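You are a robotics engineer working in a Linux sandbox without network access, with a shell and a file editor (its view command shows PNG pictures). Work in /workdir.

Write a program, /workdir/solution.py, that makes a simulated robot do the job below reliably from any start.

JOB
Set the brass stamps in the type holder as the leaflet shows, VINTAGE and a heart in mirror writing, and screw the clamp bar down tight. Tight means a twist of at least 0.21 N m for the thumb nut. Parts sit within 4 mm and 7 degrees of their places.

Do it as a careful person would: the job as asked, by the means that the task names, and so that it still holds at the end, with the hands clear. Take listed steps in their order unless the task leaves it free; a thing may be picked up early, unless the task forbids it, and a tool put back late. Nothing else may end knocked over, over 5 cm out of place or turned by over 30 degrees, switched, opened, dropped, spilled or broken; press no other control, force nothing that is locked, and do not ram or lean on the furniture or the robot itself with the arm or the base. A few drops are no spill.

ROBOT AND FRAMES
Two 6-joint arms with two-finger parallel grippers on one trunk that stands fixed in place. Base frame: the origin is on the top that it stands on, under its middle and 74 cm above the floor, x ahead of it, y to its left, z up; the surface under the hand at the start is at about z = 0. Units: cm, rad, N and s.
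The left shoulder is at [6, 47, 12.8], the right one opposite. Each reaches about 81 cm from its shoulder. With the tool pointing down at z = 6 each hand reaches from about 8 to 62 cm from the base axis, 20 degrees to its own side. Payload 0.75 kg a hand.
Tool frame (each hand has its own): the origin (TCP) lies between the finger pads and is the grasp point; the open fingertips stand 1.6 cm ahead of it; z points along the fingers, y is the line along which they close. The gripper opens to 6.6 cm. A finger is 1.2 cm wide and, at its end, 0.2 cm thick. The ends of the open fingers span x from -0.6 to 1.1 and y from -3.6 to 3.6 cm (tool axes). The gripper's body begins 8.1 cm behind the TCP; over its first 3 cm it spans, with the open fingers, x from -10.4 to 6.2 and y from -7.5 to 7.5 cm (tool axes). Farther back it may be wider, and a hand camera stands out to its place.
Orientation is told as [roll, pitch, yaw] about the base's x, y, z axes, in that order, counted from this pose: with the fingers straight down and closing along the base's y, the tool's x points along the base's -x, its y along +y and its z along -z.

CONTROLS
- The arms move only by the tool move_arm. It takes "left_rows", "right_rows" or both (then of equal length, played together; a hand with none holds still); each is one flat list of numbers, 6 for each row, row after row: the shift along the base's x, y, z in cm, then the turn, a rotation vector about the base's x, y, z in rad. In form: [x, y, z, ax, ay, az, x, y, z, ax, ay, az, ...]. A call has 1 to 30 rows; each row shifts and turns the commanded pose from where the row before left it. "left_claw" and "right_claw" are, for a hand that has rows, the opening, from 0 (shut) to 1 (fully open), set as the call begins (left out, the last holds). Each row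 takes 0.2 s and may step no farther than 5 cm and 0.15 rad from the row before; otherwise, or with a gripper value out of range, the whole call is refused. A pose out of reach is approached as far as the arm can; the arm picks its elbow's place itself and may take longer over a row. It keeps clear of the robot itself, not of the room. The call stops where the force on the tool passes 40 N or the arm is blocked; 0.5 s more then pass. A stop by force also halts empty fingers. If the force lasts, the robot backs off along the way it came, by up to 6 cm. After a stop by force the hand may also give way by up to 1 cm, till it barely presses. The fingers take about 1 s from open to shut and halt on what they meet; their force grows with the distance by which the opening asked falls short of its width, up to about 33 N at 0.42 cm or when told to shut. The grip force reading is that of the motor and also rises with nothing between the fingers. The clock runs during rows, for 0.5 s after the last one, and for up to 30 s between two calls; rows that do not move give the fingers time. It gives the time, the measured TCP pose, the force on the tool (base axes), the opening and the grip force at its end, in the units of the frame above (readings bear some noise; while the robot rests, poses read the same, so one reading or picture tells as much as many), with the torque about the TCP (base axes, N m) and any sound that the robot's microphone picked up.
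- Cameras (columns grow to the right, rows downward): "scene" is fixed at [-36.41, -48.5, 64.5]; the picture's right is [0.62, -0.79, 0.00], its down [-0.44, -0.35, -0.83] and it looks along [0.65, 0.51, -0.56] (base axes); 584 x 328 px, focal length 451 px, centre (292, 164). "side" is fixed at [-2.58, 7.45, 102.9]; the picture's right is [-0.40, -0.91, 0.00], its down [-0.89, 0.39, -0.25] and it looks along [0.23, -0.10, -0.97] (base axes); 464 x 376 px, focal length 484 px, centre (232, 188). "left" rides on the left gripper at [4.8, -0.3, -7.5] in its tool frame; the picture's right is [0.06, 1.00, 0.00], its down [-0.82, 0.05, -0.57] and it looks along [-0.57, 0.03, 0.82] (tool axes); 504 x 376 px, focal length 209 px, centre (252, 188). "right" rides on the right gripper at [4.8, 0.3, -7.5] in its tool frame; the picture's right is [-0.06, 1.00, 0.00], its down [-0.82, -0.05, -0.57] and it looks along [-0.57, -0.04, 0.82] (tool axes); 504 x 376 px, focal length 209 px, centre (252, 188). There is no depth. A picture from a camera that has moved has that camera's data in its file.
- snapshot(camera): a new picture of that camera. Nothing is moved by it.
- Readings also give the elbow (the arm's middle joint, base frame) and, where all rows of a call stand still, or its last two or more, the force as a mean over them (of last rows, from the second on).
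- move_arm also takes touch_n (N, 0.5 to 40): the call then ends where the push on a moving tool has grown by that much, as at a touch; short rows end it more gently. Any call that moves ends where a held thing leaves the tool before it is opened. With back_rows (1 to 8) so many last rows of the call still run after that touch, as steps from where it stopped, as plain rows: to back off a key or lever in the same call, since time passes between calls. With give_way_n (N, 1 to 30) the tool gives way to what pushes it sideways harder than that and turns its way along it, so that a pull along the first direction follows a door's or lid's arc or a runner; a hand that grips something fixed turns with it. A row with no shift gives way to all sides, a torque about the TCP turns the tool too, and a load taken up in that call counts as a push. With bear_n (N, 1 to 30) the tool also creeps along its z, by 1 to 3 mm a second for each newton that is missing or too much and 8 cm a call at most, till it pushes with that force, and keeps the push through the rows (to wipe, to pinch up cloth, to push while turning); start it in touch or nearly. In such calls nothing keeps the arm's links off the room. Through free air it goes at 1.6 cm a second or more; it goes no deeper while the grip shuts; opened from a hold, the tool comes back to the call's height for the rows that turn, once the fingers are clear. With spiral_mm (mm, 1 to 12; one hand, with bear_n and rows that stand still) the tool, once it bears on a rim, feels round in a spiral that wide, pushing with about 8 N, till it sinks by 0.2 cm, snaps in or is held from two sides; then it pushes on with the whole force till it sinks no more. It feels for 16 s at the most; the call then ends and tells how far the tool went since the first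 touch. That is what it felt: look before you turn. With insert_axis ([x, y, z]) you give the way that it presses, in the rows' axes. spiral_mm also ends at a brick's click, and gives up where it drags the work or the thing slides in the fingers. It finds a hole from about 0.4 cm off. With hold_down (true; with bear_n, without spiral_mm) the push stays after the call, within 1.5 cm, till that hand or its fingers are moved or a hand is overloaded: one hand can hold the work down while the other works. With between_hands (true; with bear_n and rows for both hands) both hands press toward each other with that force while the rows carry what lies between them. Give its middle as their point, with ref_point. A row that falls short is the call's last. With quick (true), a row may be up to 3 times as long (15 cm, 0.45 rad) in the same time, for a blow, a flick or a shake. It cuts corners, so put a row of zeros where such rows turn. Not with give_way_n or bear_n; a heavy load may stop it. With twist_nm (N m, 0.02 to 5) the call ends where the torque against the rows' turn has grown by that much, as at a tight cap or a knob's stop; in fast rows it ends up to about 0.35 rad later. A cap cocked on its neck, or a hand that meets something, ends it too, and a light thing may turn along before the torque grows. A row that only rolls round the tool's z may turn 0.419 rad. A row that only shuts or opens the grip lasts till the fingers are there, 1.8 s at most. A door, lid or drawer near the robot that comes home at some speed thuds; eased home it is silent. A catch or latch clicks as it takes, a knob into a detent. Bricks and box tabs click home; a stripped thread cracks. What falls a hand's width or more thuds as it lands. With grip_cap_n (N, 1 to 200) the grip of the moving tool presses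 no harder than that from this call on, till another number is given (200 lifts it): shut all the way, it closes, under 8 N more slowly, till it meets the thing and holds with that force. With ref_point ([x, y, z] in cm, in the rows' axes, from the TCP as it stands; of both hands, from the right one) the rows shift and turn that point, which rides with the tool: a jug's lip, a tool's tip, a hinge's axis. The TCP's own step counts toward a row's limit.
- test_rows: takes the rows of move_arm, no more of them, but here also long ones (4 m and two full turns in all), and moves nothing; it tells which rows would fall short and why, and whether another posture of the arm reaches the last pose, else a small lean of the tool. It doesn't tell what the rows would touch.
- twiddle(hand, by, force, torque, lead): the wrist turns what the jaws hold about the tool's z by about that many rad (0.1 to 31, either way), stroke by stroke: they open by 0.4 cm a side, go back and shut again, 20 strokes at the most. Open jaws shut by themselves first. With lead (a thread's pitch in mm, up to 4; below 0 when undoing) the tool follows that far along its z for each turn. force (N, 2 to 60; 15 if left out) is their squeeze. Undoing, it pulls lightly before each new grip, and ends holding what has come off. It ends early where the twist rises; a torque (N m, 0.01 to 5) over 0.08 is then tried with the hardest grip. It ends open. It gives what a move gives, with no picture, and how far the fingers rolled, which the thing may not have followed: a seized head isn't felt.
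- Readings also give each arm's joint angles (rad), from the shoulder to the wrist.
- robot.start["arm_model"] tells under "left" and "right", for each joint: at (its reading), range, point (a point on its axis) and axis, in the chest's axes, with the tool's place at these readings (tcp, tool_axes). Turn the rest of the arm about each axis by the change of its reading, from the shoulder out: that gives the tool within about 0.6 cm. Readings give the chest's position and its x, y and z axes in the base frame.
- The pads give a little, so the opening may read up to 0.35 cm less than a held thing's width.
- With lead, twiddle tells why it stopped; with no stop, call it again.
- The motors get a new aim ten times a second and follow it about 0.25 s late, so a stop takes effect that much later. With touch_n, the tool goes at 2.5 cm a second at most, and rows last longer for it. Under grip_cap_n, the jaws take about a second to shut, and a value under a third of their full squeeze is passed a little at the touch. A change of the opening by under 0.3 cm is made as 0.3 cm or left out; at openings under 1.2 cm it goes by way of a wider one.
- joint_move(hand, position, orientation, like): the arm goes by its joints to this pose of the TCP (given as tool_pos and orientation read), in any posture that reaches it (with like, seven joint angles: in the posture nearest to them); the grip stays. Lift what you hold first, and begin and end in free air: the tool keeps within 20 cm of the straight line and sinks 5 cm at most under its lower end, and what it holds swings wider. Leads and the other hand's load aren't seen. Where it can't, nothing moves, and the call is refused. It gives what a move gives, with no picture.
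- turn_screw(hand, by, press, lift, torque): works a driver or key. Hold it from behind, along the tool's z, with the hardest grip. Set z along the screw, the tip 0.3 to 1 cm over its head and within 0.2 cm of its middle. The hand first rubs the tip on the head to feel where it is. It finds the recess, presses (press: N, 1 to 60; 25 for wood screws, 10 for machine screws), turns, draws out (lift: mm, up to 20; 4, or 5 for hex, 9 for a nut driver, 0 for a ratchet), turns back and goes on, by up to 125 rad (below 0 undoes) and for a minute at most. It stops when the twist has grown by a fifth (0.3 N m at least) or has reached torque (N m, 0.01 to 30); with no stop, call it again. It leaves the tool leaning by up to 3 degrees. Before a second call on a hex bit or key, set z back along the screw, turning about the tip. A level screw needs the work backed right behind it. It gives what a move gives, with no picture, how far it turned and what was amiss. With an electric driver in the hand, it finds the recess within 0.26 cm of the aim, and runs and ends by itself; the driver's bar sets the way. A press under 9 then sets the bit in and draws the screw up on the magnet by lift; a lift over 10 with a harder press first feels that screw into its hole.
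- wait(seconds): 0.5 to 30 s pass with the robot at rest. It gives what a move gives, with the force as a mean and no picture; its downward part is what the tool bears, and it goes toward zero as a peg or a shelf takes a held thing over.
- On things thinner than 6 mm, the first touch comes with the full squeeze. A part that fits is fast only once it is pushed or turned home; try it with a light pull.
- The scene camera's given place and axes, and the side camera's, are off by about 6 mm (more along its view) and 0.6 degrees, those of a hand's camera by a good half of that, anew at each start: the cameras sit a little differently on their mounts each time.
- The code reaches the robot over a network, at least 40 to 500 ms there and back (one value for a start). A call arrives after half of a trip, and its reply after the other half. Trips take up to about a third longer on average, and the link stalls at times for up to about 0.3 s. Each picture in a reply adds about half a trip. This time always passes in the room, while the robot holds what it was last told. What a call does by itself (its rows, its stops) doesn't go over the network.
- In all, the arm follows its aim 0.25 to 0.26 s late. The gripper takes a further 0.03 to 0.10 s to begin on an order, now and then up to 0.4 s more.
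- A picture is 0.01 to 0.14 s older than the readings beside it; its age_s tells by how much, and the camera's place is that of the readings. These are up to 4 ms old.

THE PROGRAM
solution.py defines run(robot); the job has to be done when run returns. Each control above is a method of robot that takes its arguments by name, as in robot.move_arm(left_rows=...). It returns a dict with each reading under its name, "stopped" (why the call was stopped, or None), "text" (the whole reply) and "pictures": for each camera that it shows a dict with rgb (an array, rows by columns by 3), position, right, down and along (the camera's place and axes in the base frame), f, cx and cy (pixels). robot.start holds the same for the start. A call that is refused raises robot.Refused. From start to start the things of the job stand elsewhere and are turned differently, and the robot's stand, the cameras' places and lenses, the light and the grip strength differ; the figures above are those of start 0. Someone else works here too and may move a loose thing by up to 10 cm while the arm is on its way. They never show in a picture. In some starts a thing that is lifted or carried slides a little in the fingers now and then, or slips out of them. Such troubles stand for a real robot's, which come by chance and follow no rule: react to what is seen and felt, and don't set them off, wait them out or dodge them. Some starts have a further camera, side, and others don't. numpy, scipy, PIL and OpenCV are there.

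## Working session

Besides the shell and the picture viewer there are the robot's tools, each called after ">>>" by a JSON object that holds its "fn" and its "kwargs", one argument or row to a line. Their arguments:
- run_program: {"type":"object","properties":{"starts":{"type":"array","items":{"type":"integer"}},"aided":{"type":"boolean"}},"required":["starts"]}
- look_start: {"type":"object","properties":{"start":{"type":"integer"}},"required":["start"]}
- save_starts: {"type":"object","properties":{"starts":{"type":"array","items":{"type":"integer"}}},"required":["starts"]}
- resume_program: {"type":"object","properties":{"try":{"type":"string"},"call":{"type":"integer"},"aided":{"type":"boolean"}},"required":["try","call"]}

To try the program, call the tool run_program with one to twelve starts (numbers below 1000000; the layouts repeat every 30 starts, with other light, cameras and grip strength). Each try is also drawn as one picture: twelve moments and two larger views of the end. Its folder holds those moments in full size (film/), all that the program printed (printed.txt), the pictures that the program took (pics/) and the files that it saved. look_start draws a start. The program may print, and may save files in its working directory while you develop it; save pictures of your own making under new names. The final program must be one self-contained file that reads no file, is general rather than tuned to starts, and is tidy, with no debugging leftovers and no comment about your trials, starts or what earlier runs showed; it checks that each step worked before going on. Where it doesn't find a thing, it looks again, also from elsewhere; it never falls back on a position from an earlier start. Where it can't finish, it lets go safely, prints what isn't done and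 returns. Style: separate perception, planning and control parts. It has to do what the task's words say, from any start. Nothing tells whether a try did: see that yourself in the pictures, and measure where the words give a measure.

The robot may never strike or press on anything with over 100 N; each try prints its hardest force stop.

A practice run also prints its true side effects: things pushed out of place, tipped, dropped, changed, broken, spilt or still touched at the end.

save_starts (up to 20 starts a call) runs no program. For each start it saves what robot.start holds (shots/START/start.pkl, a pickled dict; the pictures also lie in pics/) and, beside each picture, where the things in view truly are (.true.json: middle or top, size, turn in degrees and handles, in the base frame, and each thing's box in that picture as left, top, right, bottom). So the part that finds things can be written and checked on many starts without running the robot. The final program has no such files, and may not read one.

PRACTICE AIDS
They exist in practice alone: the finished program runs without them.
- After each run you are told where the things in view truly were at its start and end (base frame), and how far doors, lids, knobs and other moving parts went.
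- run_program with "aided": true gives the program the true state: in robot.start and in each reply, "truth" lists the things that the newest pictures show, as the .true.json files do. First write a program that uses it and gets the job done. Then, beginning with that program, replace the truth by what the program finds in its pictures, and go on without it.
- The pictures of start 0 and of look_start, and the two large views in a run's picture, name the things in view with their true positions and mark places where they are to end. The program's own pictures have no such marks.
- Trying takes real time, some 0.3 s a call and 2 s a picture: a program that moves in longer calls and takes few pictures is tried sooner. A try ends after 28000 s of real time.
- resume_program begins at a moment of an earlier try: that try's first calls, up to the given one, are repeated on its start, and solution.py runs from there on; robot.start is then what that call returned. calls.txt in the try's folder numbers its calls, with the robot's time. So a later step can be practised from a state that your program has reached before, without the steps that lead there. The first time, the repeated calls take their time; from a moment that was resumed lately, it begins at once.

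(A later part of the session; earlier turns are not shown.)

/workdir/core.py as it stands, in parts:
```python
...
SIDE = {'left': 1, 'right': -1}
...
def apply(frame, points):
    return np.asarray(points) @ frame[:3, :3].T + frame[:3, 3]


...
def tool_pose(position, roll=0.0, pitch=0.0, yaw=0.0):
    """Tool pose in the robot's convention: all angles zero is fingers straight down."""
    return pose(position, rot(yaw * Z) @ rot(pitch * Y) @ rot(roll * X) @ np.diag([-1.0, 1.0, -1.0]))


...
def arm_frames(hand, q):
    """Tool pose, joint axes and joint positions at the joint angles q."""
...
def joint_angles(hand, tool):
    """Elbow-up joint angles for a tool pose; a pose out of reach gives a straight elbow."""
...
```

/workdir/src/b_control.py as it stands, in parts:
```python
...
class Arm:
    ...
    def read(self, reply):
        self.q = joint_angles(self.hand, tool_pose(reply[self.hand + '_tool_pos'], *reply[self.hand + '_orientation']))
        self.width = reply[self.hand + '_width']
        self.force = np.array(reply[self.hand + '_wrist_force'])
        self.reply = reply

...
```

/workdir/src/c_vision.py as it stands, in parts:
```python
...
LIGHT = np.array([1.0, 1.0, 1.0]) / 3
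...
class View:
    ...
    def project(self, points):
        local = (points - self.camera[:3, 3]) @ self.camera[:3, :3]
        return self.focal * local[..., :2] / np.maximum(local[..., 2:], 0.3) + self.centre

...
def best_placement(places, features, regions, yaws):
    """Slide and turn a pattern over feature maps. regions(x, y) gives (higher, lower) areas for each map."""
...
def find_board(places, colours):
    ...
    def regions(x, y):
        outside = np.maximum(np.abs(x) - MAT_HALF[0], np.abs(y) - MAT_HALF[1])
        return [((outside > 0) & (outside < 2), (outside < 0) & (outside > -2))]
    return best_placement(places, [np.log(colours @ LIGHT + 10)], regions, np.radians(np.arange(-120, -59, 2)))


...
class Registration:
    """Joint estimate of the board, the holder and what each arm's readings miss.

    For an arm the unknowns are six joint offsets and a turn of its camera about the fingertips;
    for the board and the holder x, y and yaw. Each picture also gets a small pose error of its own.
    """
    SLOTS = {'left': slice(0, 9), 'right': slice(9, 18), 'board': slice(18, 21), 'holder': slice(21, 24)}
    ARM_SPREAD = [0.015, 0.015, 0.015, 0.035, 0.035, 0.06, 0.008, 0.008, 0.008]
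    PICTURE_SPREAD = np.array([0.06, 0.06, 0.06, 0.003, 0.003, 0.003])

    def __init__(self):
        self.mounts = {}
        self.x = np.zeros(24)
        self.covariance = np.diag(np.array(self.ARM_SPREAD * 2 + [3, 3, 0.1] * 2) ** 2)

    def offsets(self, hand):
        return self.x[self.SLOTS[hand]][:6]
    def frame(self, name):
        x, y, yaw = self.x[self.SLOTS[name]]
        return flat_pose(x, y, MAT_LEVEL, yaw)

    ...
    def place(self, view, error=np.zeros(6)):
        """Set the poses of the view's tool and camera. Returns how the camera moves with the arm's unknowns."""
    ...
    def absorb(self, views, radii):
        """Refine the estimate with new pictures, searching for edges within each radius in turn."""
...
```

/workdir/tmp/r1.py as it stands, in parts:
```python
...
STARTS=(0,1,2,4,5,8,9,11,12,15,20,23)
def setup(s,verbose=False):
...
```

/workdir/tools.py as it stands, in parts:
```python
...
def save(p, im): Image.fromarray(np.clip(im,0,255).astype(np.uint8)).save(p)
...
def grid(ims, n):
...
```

View /workdir/tmp/a.png

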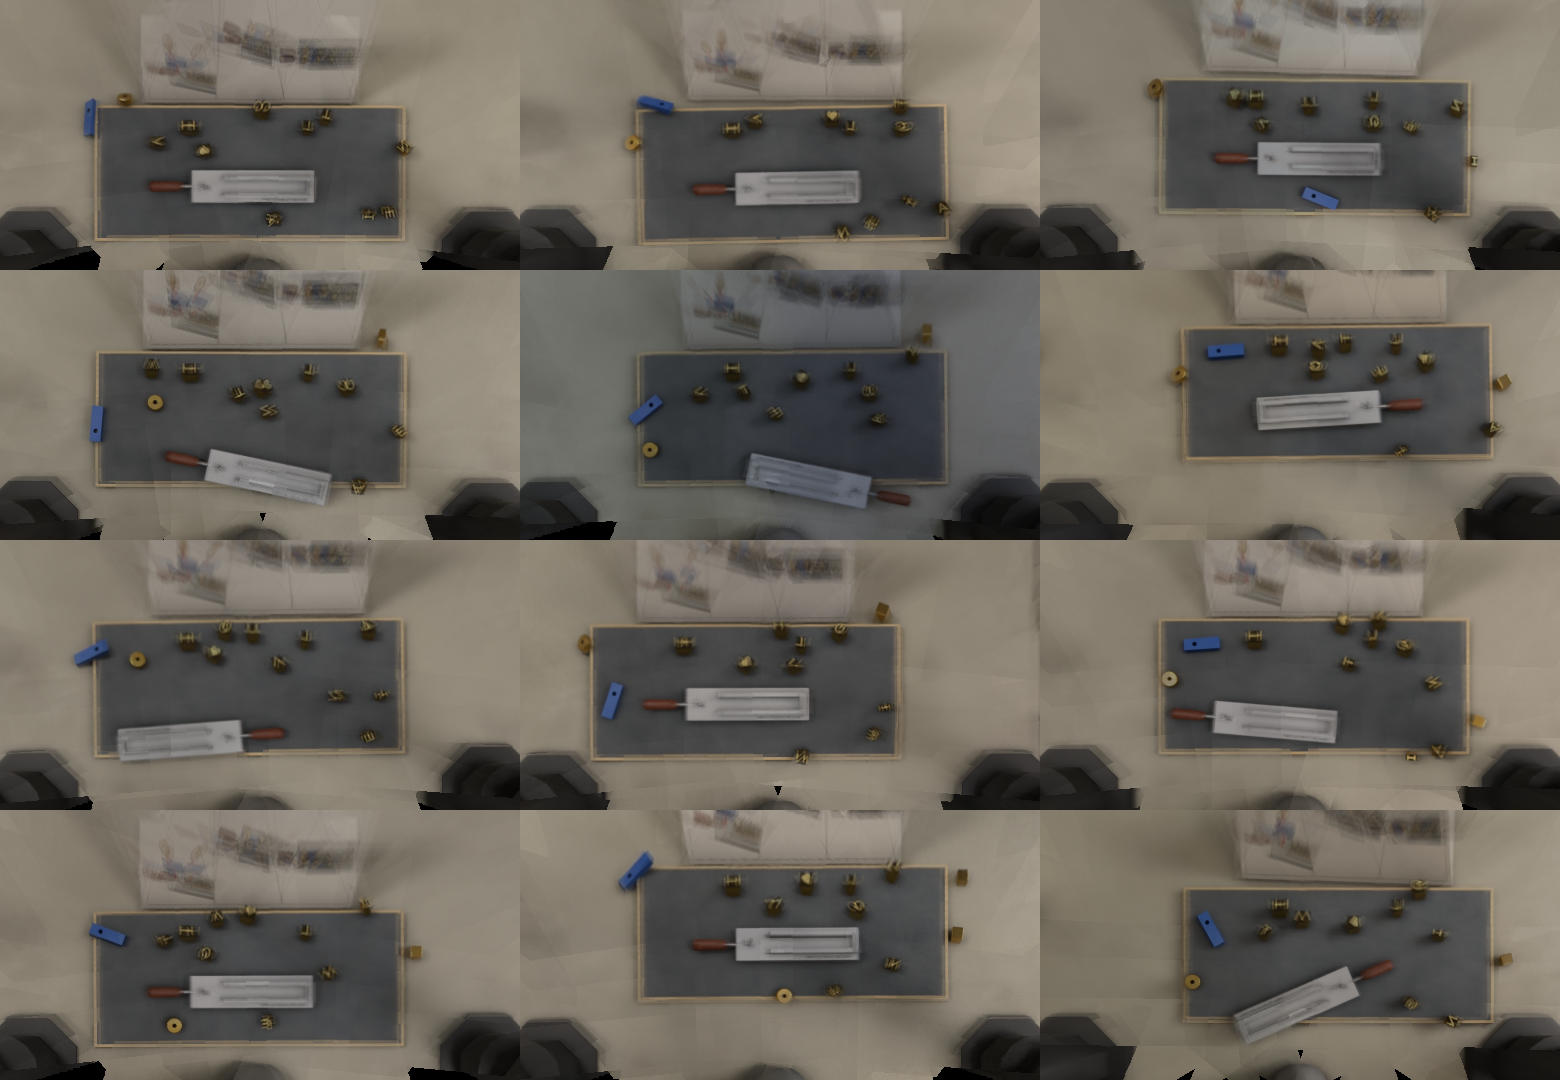

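```bash
cd /workdir && python3 - <<'EOF'
s=open('src/c_vision.py').read()
s=s.replace("""        return [((outside > 0) & (outside < 2), (outside < 0) & (outside > -2))]
    return best_placement(places, [np.log(colours @ LIGHT + 10)], regions, np.radians(np.arange(-120, -59, 2)))
""","""        return [((outside > 0) & (outside < 2), (outside < 0) & (outside > -4))]
    light = colours @ LIGHT
    light = np.clip(light / np.nanmedian(light), 0.55, 1.0)
    return best_placement(places, [light], regions, np.radians(np.arange(-120, -59, 2)))
""")
s=s.replace("""    ARM_SPREAD = [0.015, 0.015, 0.015, 0.035, 0.035, 0.06, 0.008, 0.008, 0.008]
""","""    ARM_SPREAD = [0.03, 0.02, 0.02, 0.06, 0.05, 0.06, 0.008, 0.008, 0.008]
""")
s=s.replace("""        self.covariance = np.diag(np.array(self.ARM_SPREAD * 2 + [3, 3, 0.1] * 2) ** 2)
""","""        information = np.diag(np.array(self.ARM_SPREAD * 2 + [3, 3, 0.1] * 2) ** -2.0)
        for hand, side in SIDE.items():
            # The readings are off by degrees in direction, but only by millimetres in place.
            tool, axes, joints = arm_frames(hand, joint_angles(hand, tool_pose((30, 15 * side, 10))))
            rows = np.zeros((3, 24))
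            rows[:, self.SLOTS[hand]][:, :6] = np.cross(axes, tool[:3, 3] - joints).T
            information += rows.T @ rows / 0.5 ** 2
        self.covariance = np.linalg.inv(information)
""")
open('src/c_vision.py','w').write(s)
EOF
cat src/a_base.py src/b_control.py src/c_vision.py > core.py; python3 tmp/r1.py 2>&1 | cut -c1-200
cat > tmp/r2.py <<'EOF'
import sys; sys.path.insert(0,'/workdir/tmp')
from r1 import *
# which constant change of the mount / holder geometry lowers the per-picture errors?
from scipy.optimize import least_squares
out=[]
for s in STARTS:
    S,truth,reg,V=setup(s)
    vs=[v for k,x in V.items() if k!='finger' for v in x]
    reg.absorb([v for k,x in V.items() if k not in('finger','survey') for v in x],(8,5,3,2,2))
    E=np.array([v.error for k,x in V.items() if k not in('finger','survey') for v in x]); print(s,'close err sd',E.std(0)*[10,10,10,1e3,1e3,1e3],'mean',E.mean(0)*[10,10,10,1e3,1e3,1e3],reg.x[6:9]*1e3,reg.x[15:18]*1e3, np.sum([[*v.support['board'],*v.support['holder']] for v in vs[24:]],0))
EOF
python3 tmp/r2.py
```

```text
0 coarse [-0.5  0.5  0. ] [-0.5 -0.5  0. ] fine [-0.39  0.01 -0.05] [-0.37  0.03 -0.06] time [0.05 0.7  0.26]
   L [ -4.69  10.19  -6.39  17.14  26.75 -59.39   0.4   -6.64  -0.56] R [  1.74  11.77 -10.51 -10.5   34.11  67.94  -0.69  -6.65   0.79]
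   support [1211 1257 1625 1673] worst 0.88 err sd [0.39 0.24 0.2  1.21 1.39 0.75]
1 coarse [ 1.4 -0.5  3. ] [ 0.4 -0.5  2. ] fine [0.25 0.27 0.06] [0.16 0.24 0.04] time [0.04 0.7  0.27]
   L [ 1.74 -4.2   2.65 11.18  3.59 39.93  0.9  -8.47  0.58] R [-25.45  -2.36   2.14  74.35  -2.01 -32.1   -2.24  -6.73  -0.16]
   support [1225 1349 1719 1789] worst 0.85 err sd [0.34 0.35 0.28 1.3  1.39 0.92]
2 coarse [ 0.   0.5 -2. ] [ 0.   0.5 -3. ] fine [ 0.1  -0.21 -0.44] [ 0.1  -0.17 -0.42] time [0.04 0.71 0.29]
   L [  8.96  -1.58   1.19 -33.75  -8.24 -20.54   1.78  -7.5   -0.46] R [ -6.34   4.51   2.49 -15.62  24.07 -20.27  -2.04 -10.13  -0.08]
   support [1415 1457 1824 1947] worst 0.84 err sd [0.41 0.31 0.24 1.83 1.33 1.07]
4 coarse [0. 1. 0.] [0.2 0.3 0. ] fine [-0.41 -0.2  -0.29] [-0.42 -0.15  0.12] time [0.05 0.72 0.28]
   L [ -1.4   -4.38   4.26 -14.08   6.63 -10.62   2.77  -6.61  -0.04] R [  0.04  -4.55   5.46 -22.42  31.   -31.75  -2.25  -7.82  -0.5 ]
   support [1209 1433 1233 1280] worst 0.79 err sd [0.11 0.13 0.14 0.68 0.68 0.67]
5 coarse [ 0.5 -0.5  2. ] [ 0.6 -1.   0. ] fine [0.37 0.15 0.32] [0.35 0.   0.49] time [0.04 0.72 0.27]
   L [11.27  1.61 -3.24 -8.45 13.24 37.22  1.03 -9.1   0.63] R [  2.14  -3.05  -1.85   8.66 -21.54  50.97  -3.47  -7.84   0.88]
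   support [1242 1472 1307 1387] worst 0.77 err sd [0.32 0.21 0.21 1.45 1.25 1.17]
8 coarse [-1.  1. -4.] [-0.9  0.   0. ] fine [0.07 0.07 0.66] [ 0.11 -0.01  0.47] time [0.05 0.7  0.29]
   L [ 25.76 -11.78   6.67 -52.61  21.24 107.3    3.68  -4.56   1.78] R [ 23.5    5.87  -2.94 -46.34 -17.48  34.52  -1.08  -6.95   0.61]
   support [1524 1567 1908 2012] worst 0.91 err sd [0.16 0.18 0.21 1.09 0.97 1.03]
9 coarse [ 0.5 -1.5  0. ] [ 0.7 -1.  -1. ] fine [-0.03  0.19  0.84] [-0.17  0.06  0.45] time [0.04 0.71 0.27]
   L [ 29.54  -9.58   8.99 -42.12  34.1   15.37   2.29 -10.33  -0.12] R [ -0.87  -7.13   9.63  35.15 -32.41  10.42  -1.01  -9.48   0.29]
   support [1243 1496 1586 1658] worst 0.79 err sd [0.35 0.27 0.26 1.34 1.64 0.97]
11 coarse [0.  0.5 0. ] [-0.5 -1.5  0. ] fine [-0.95  0.07  0.16] [-0.99  0.08  0.17] time [0.05 0.72 0.29]
   L [  0.3   -1.68  -3.14   9.08  67.41 -23.97   0.78  -9.44  -0.39] R [-5.48 -3.61  6.19 20.24 34.76 17.23 -1.89 -5.54  0.25]
   support [1344 1406 1716 1794] worst 0.8 err sd [0.23 0.19 0.2  1.01 0.81 0.74]
12 coarse [ 0.  0. -2.] [ 0.3 -0.1 -1. ] fine [ 0.22 -0.02  0.05] [ 0.18 -0.04  0.22] time [0.04 0.71 0.29]
   L [  9.28  -1.15   0.56 -22.85   0.05 -10.98   1.36  -8.32  -0.34] R [ -4.34  -7.37   7.96   8.86 -12.29 -30.45  -2.62  -8.33  -0.62]
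   support [1340 1448 1713 1806] worst 0.81 err sd [0.24 0.24 0.17 1.09 0.92 0.87]
15 coarse [1.5 1.  2. ] [1. 1. 3.] fine [0.58 0.26 0.21] [0.54 0.27 0.19] time [0.04 0.71 0.29]
   L [ 15.61 -10.19   5.83 -25.59 -14.44 -38.76   2.12  -6.58  -1.41] R [-23.77  -9.55  -1.57  85.93 -19.09   0.73  -2.15  -7.7    0.99]
   support [1284 1400 1900 1974] worst 0.09 err sd [0.37 0.36 0.33 1.61 1.92 1.47]
20 coarse [ 1.  -0.5 -2. ] [ 1.  -0.5  0. ] fine [-0.03  0.2   0.36] [-0.06  0.19  0.37] time [0.05 0.73 0.3 ]
   L [ 37.76 -10.58   8.58 -75.61  26.76  13.9    3.09  -9.26  -0.45] R [-20.52  -6.79   4.06  76.5   -5.05 -13.17  -1.77  -7.22   0.91]
   support [1473 1583 2118 2228] worst 0.85 err sd [0.52 0.34 0.35 1.46 2.13 1.71]
23 coarse [-2.   1.5 -2. ] [-0.6 -0.3  0. ] fine [ 0.41 -0.04 -0.09] [ 0.42 -0.12 -0.58] time [0.04 0.71 0.27]
   L [-25.37  15.63 -12.55  68.88 -14.57  33.5    2.09  -5.88   1.57] R [ 16.8   11.2   -7.76 -53.64 -13.08  -0.66  -0.8   -3.81  -0.77]
   support [1280 1469 1308 1390] worst 0.77 err sd [0.35 0.31 0.33 1.43 1.24 0.8 ]
0 close err sd [0.18 0.25 0.21 0.66 0.81 0.84] mean [ 0.13  0.02 -0.03  0.12 -0.61  0.03] [ 0.86 -6.71 -0.53] [-1.45 -5.67  0.58] [858 898 761 837]
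1 close err sd [0.35 0.23 0.21 0.65 1.4  0.74] mean [ 0.17  0.11 -0.01  0.12 -0.24 -0.18] [ 0.67 -8.31  1.2 ] [-3.43 -6.27 -0.33] [811 894 710 808]
2 close err sd [0.39 0.3  0.48 1.39 1.1  1.03] mean [ 0.28 -0.03 -0.08 -0.4  -0.56 -0.11] [ 1.94 -7.07 -0.19] [-3.63 -9.75 -0.34] [ 927  990 1022 1175]
4 close err sd [0.16 0.19 0.21 0.83 0.81 0.69] mean [ 0.   -0.   -0.13 -0.04  0.2  -0.09] [ 2.32 -5.44 -0.07] [-1.69 -7.1  -0.3 ] [708 926 841 962]
5 close err sd [0.24 0.17 0.14 0.65 1.03 0.58] mean [ 0.12  0.02 -0.11  0.08 -0.36  0.19] [ 1.14 -7.25  1.2 ] [-1.81 -6.41  0.89] [ 892 1066  729  812]
8 close err sd [0.21 0.2  0.31 0.84 0.89 1.07] mean [ 0.07 -0.02 -0.12  0.07 -0.1  -0.35] [ 4.74 -6.17  1.39] [-1.09 -6.1   1.08] [1092 1125 1323 1441]
9 close err sd [0.33 0.38 0.27 0.97 1.03 1.19] mean [ 0.12  0.07 -0.04  0.04  0.02  0.05] [ 2.26 -9.03  0.37] [-1.9  -8.33 -0.24] [796 975 656 761]
11 close err sd [0.25 0.19 0.21 0.91 1.15 1.4 ] mean [ 0.1  -0.05 -0.13  0.18  0.21 -0.38] [ 0.53 -8.42  0.09] [-2.48 -5.26  0.  ] [1081 1134 1024 1127]
12 close err sd [0.15 0.2  0.17 0.8  0.59 0.77] mean [ 0.17 -0.03 -0.08 -0.05 -0.14 -0.1 ] [ 1.85 -7.29 -0.16] [-3.64 -7.46 -0.94] [ 933 1051  685  747]
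15 close err sd [0.58 0.33 0.38 0.95 1.15 1.04] mean [ 0.06  0.   -0.14 -0.31  0.59 -0.43] [ 1.82 -6.24 -1.44] [-3.04 -7.14  1.82] [1009 1128 1503 1639]
20 close err sd [0.48 0.31 0.29 1.6  1.64 1.33] mean [ 0.1  -0.04 -0.24 -0.05 -0.01 -0.24] [ 2.4  -8.62 -0.47] [-1.49 -5.98  2.05] [1198 1329 1527 1623]
23 close err sd [0.32 0.39 0.31 1.24 0.8  1.25] mean [ 0.17  0.07  0.03  0.13 -0.79  0.2 ] [ 1.39 -3.87  1.88] [-1.52 -3.56 -0.37] [775 905 852 920]
```

```bash
cd /workdir && cat > tmp/p0.py <<'EOF'
import sys; sys.path.insert(0,'/workdir/tmp')
from r1 import *
def full(s):
    S,truth,reg,V=setup(s)
    close=[v for k,x in V.items() if k not in('finger','survey') for v in x]
    reg.absorb(close,(8,5,3,2,2)); reg.absorb(V['survey'],(3,2,2))
    off=reg.x[21:23]-truth['type holder']['centre'][:2]
    for t in truth.values(): t['c']=np.array(t['centre'])+[*off,0]
    return S,truth,reg,V
def crop(v,c,r=40,s=3):
    p=v.project(np.array(c,float)); M=np.array([[s,0,r*s-s*p[0]],[0,s,r*s-s*p[1]]]); return np.clip(cv2.warpAffine(v.rgb*1.3,M,(2*r*s,2*r*s),flags=cv2.INTER_CUBIC),0,255).astype(np.uint8)
if __name__=='__main__':
    A=[];B=[];C=[]
    for s in STARTS:
        S,truth,reg,V=full(s)
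        for n,t in truth.items():
            if 'stamp' in n and t['tilt']>5: A+=[crop(v,t['c'],36) for v in V[n]]+[np.zeros((9,9,3),np.uint8)]*(4-len(V[n]))
            if n=='thumb nut': B+=[crop(v,t['c'],36) for v in V[n]][:4]
        C+=[crop(v,apply(reg.frame('holder'),(-5.6,0,2)),36) for v in V['type holder'][:2]]
    save('tmp/a.png',grid(A,8)); save('tmp/b.png',grid(B,8)); save('tmp/c.png',grid(C,8))
EOF
python3 tmp/p0.py
```

```text
(no output)
```

View /workdir/tmp/a.png

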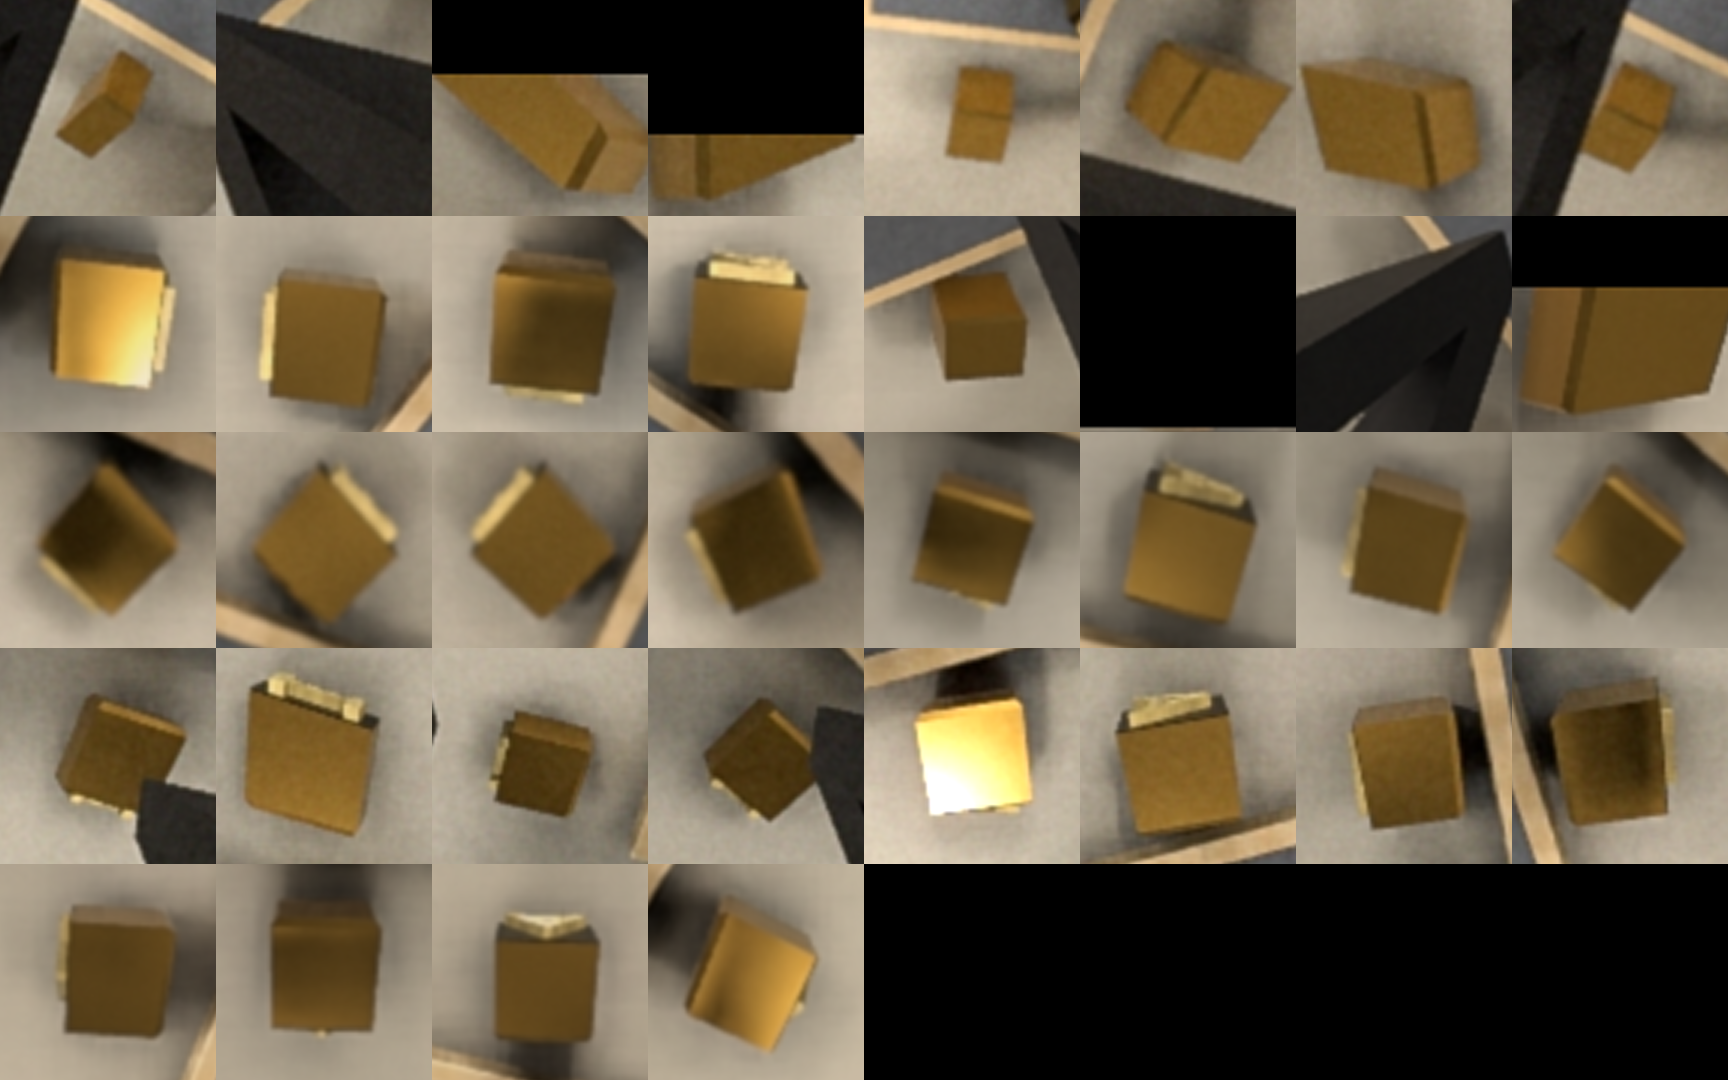

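View /workdir/tmp/b.png

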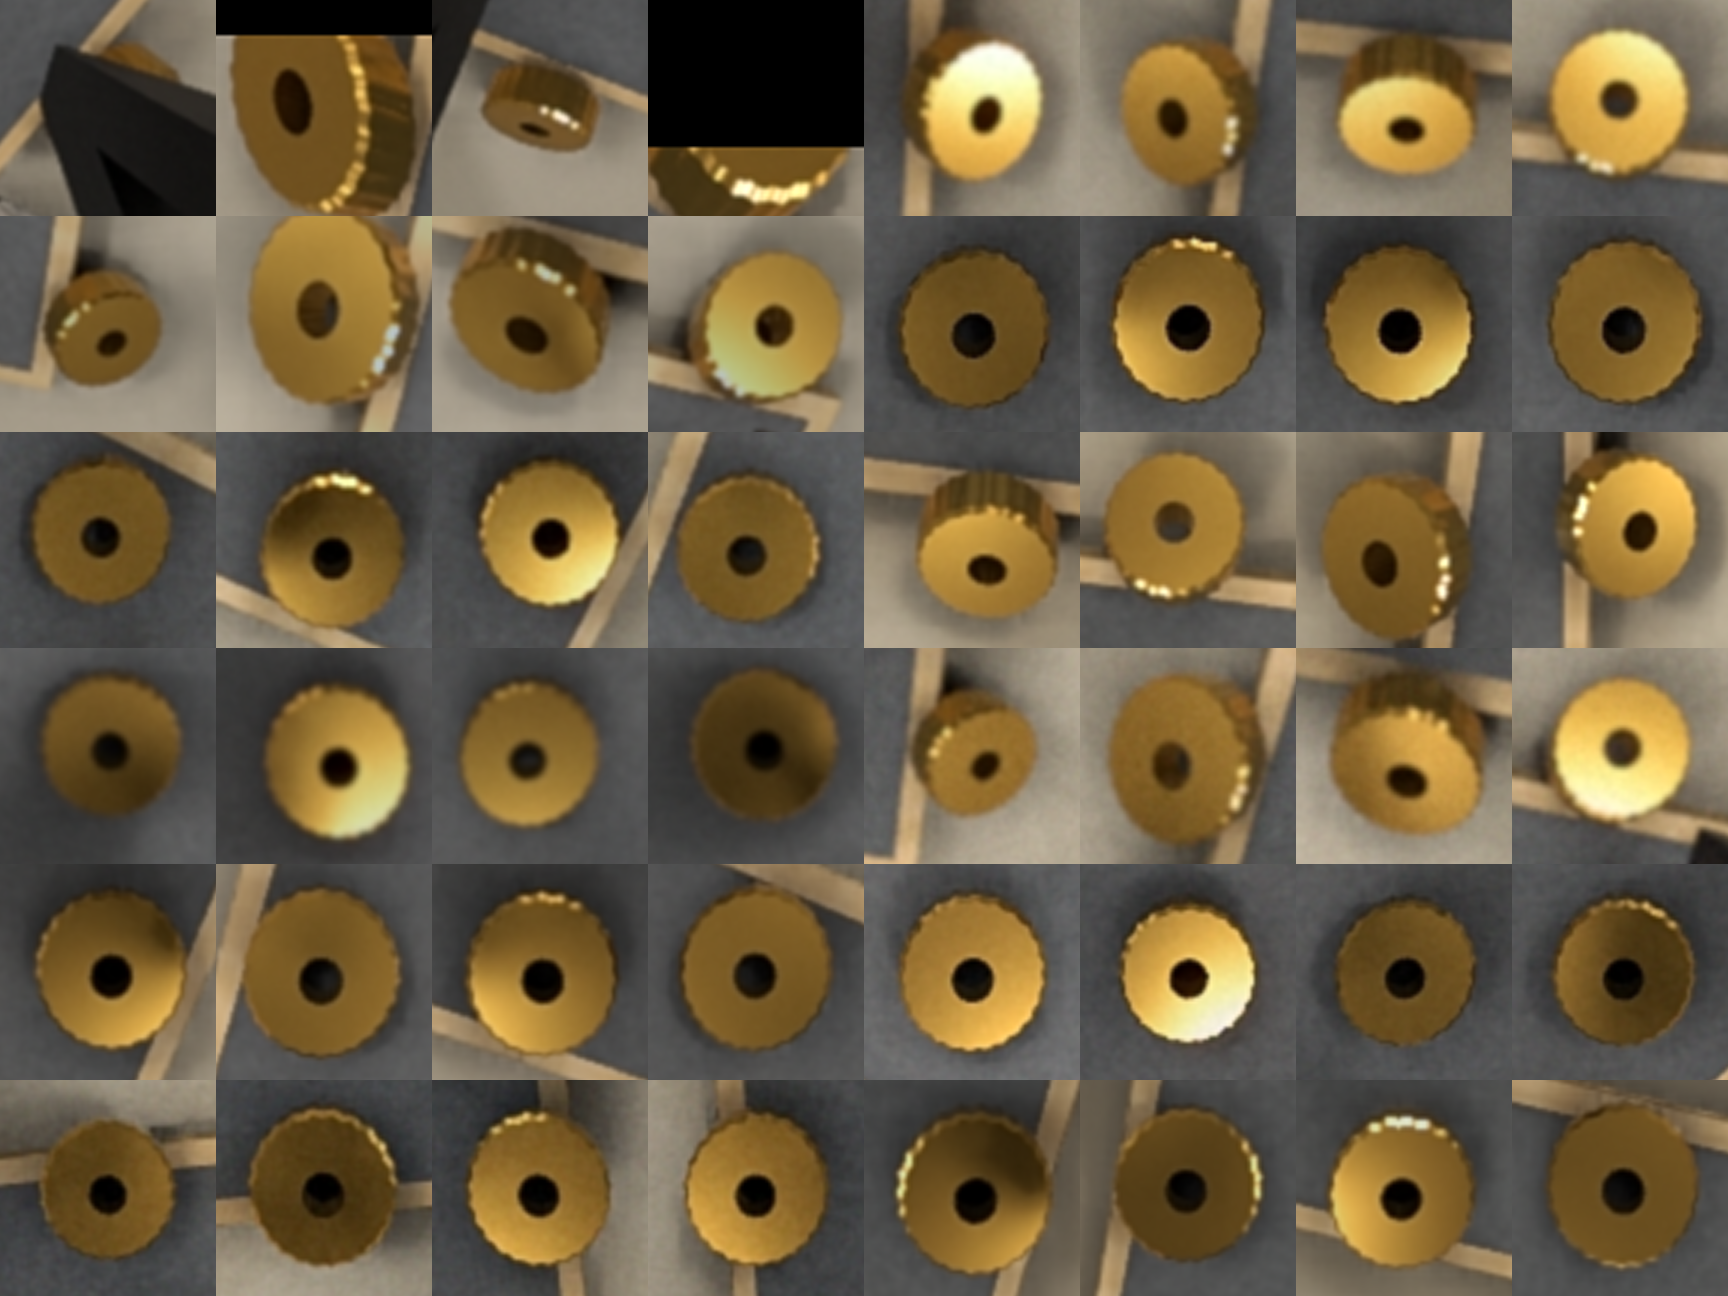

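View /workdir/tmp/c.png

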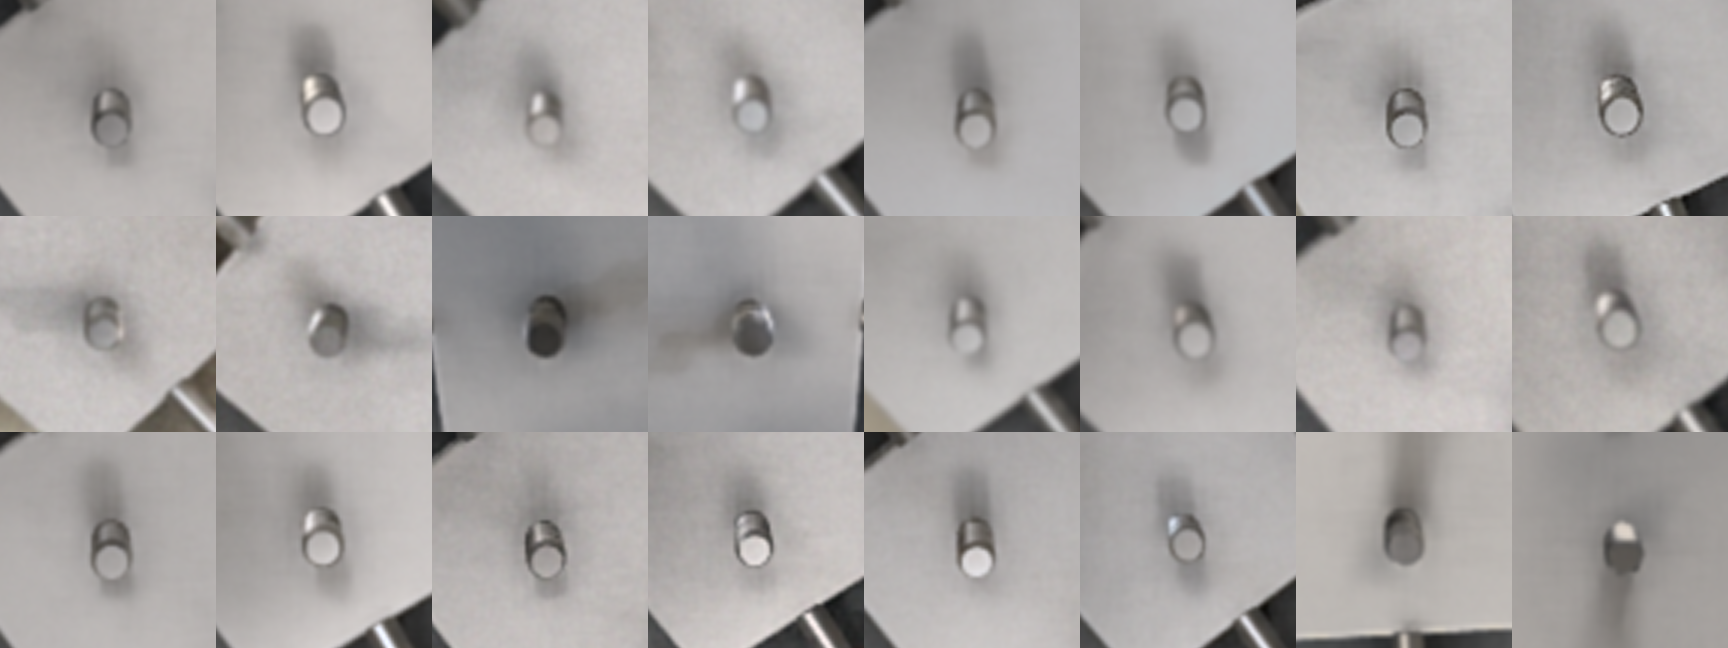

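```bash
cd /workdir && cat > tmp/p1.py <<'EOF'
import sys; sys.path.insert(0,'/workdir/tmp')
from p0 import *
ims=[]
for s,k in ((4,2),(5,17),(9,8),(12,13),(20,5),(23,20)):
    S,truth,reg,V=full(s)
    for v in (V['survey'][k],V['thumb nut'][1]):
        r,g,b=np.moveaxis(v.rgb,2,0); sat=(b+4)/(r+4)
        o=np.clip(v.rgb*1.3,0,255).astype(np.uint8)[:200]
        lab=np.zeros_like(o); sat=sat[:200]
        for th,c in((0.72,(60,60,160)),(0.64,(0,160,0)),(0.56,(230,230,0)),(0.48,(255,120,0)),(0.40,(255,255,255))): lab[sat<th]=c
        lab[((g+4)/(r+4))[:200]<0.58]=(255,0,0)
        ims+= [o,lab]
save('tmp/a.png',grid(ims,4))
EOF
python3 tmp/p1.py
```

```text
(no output)
```

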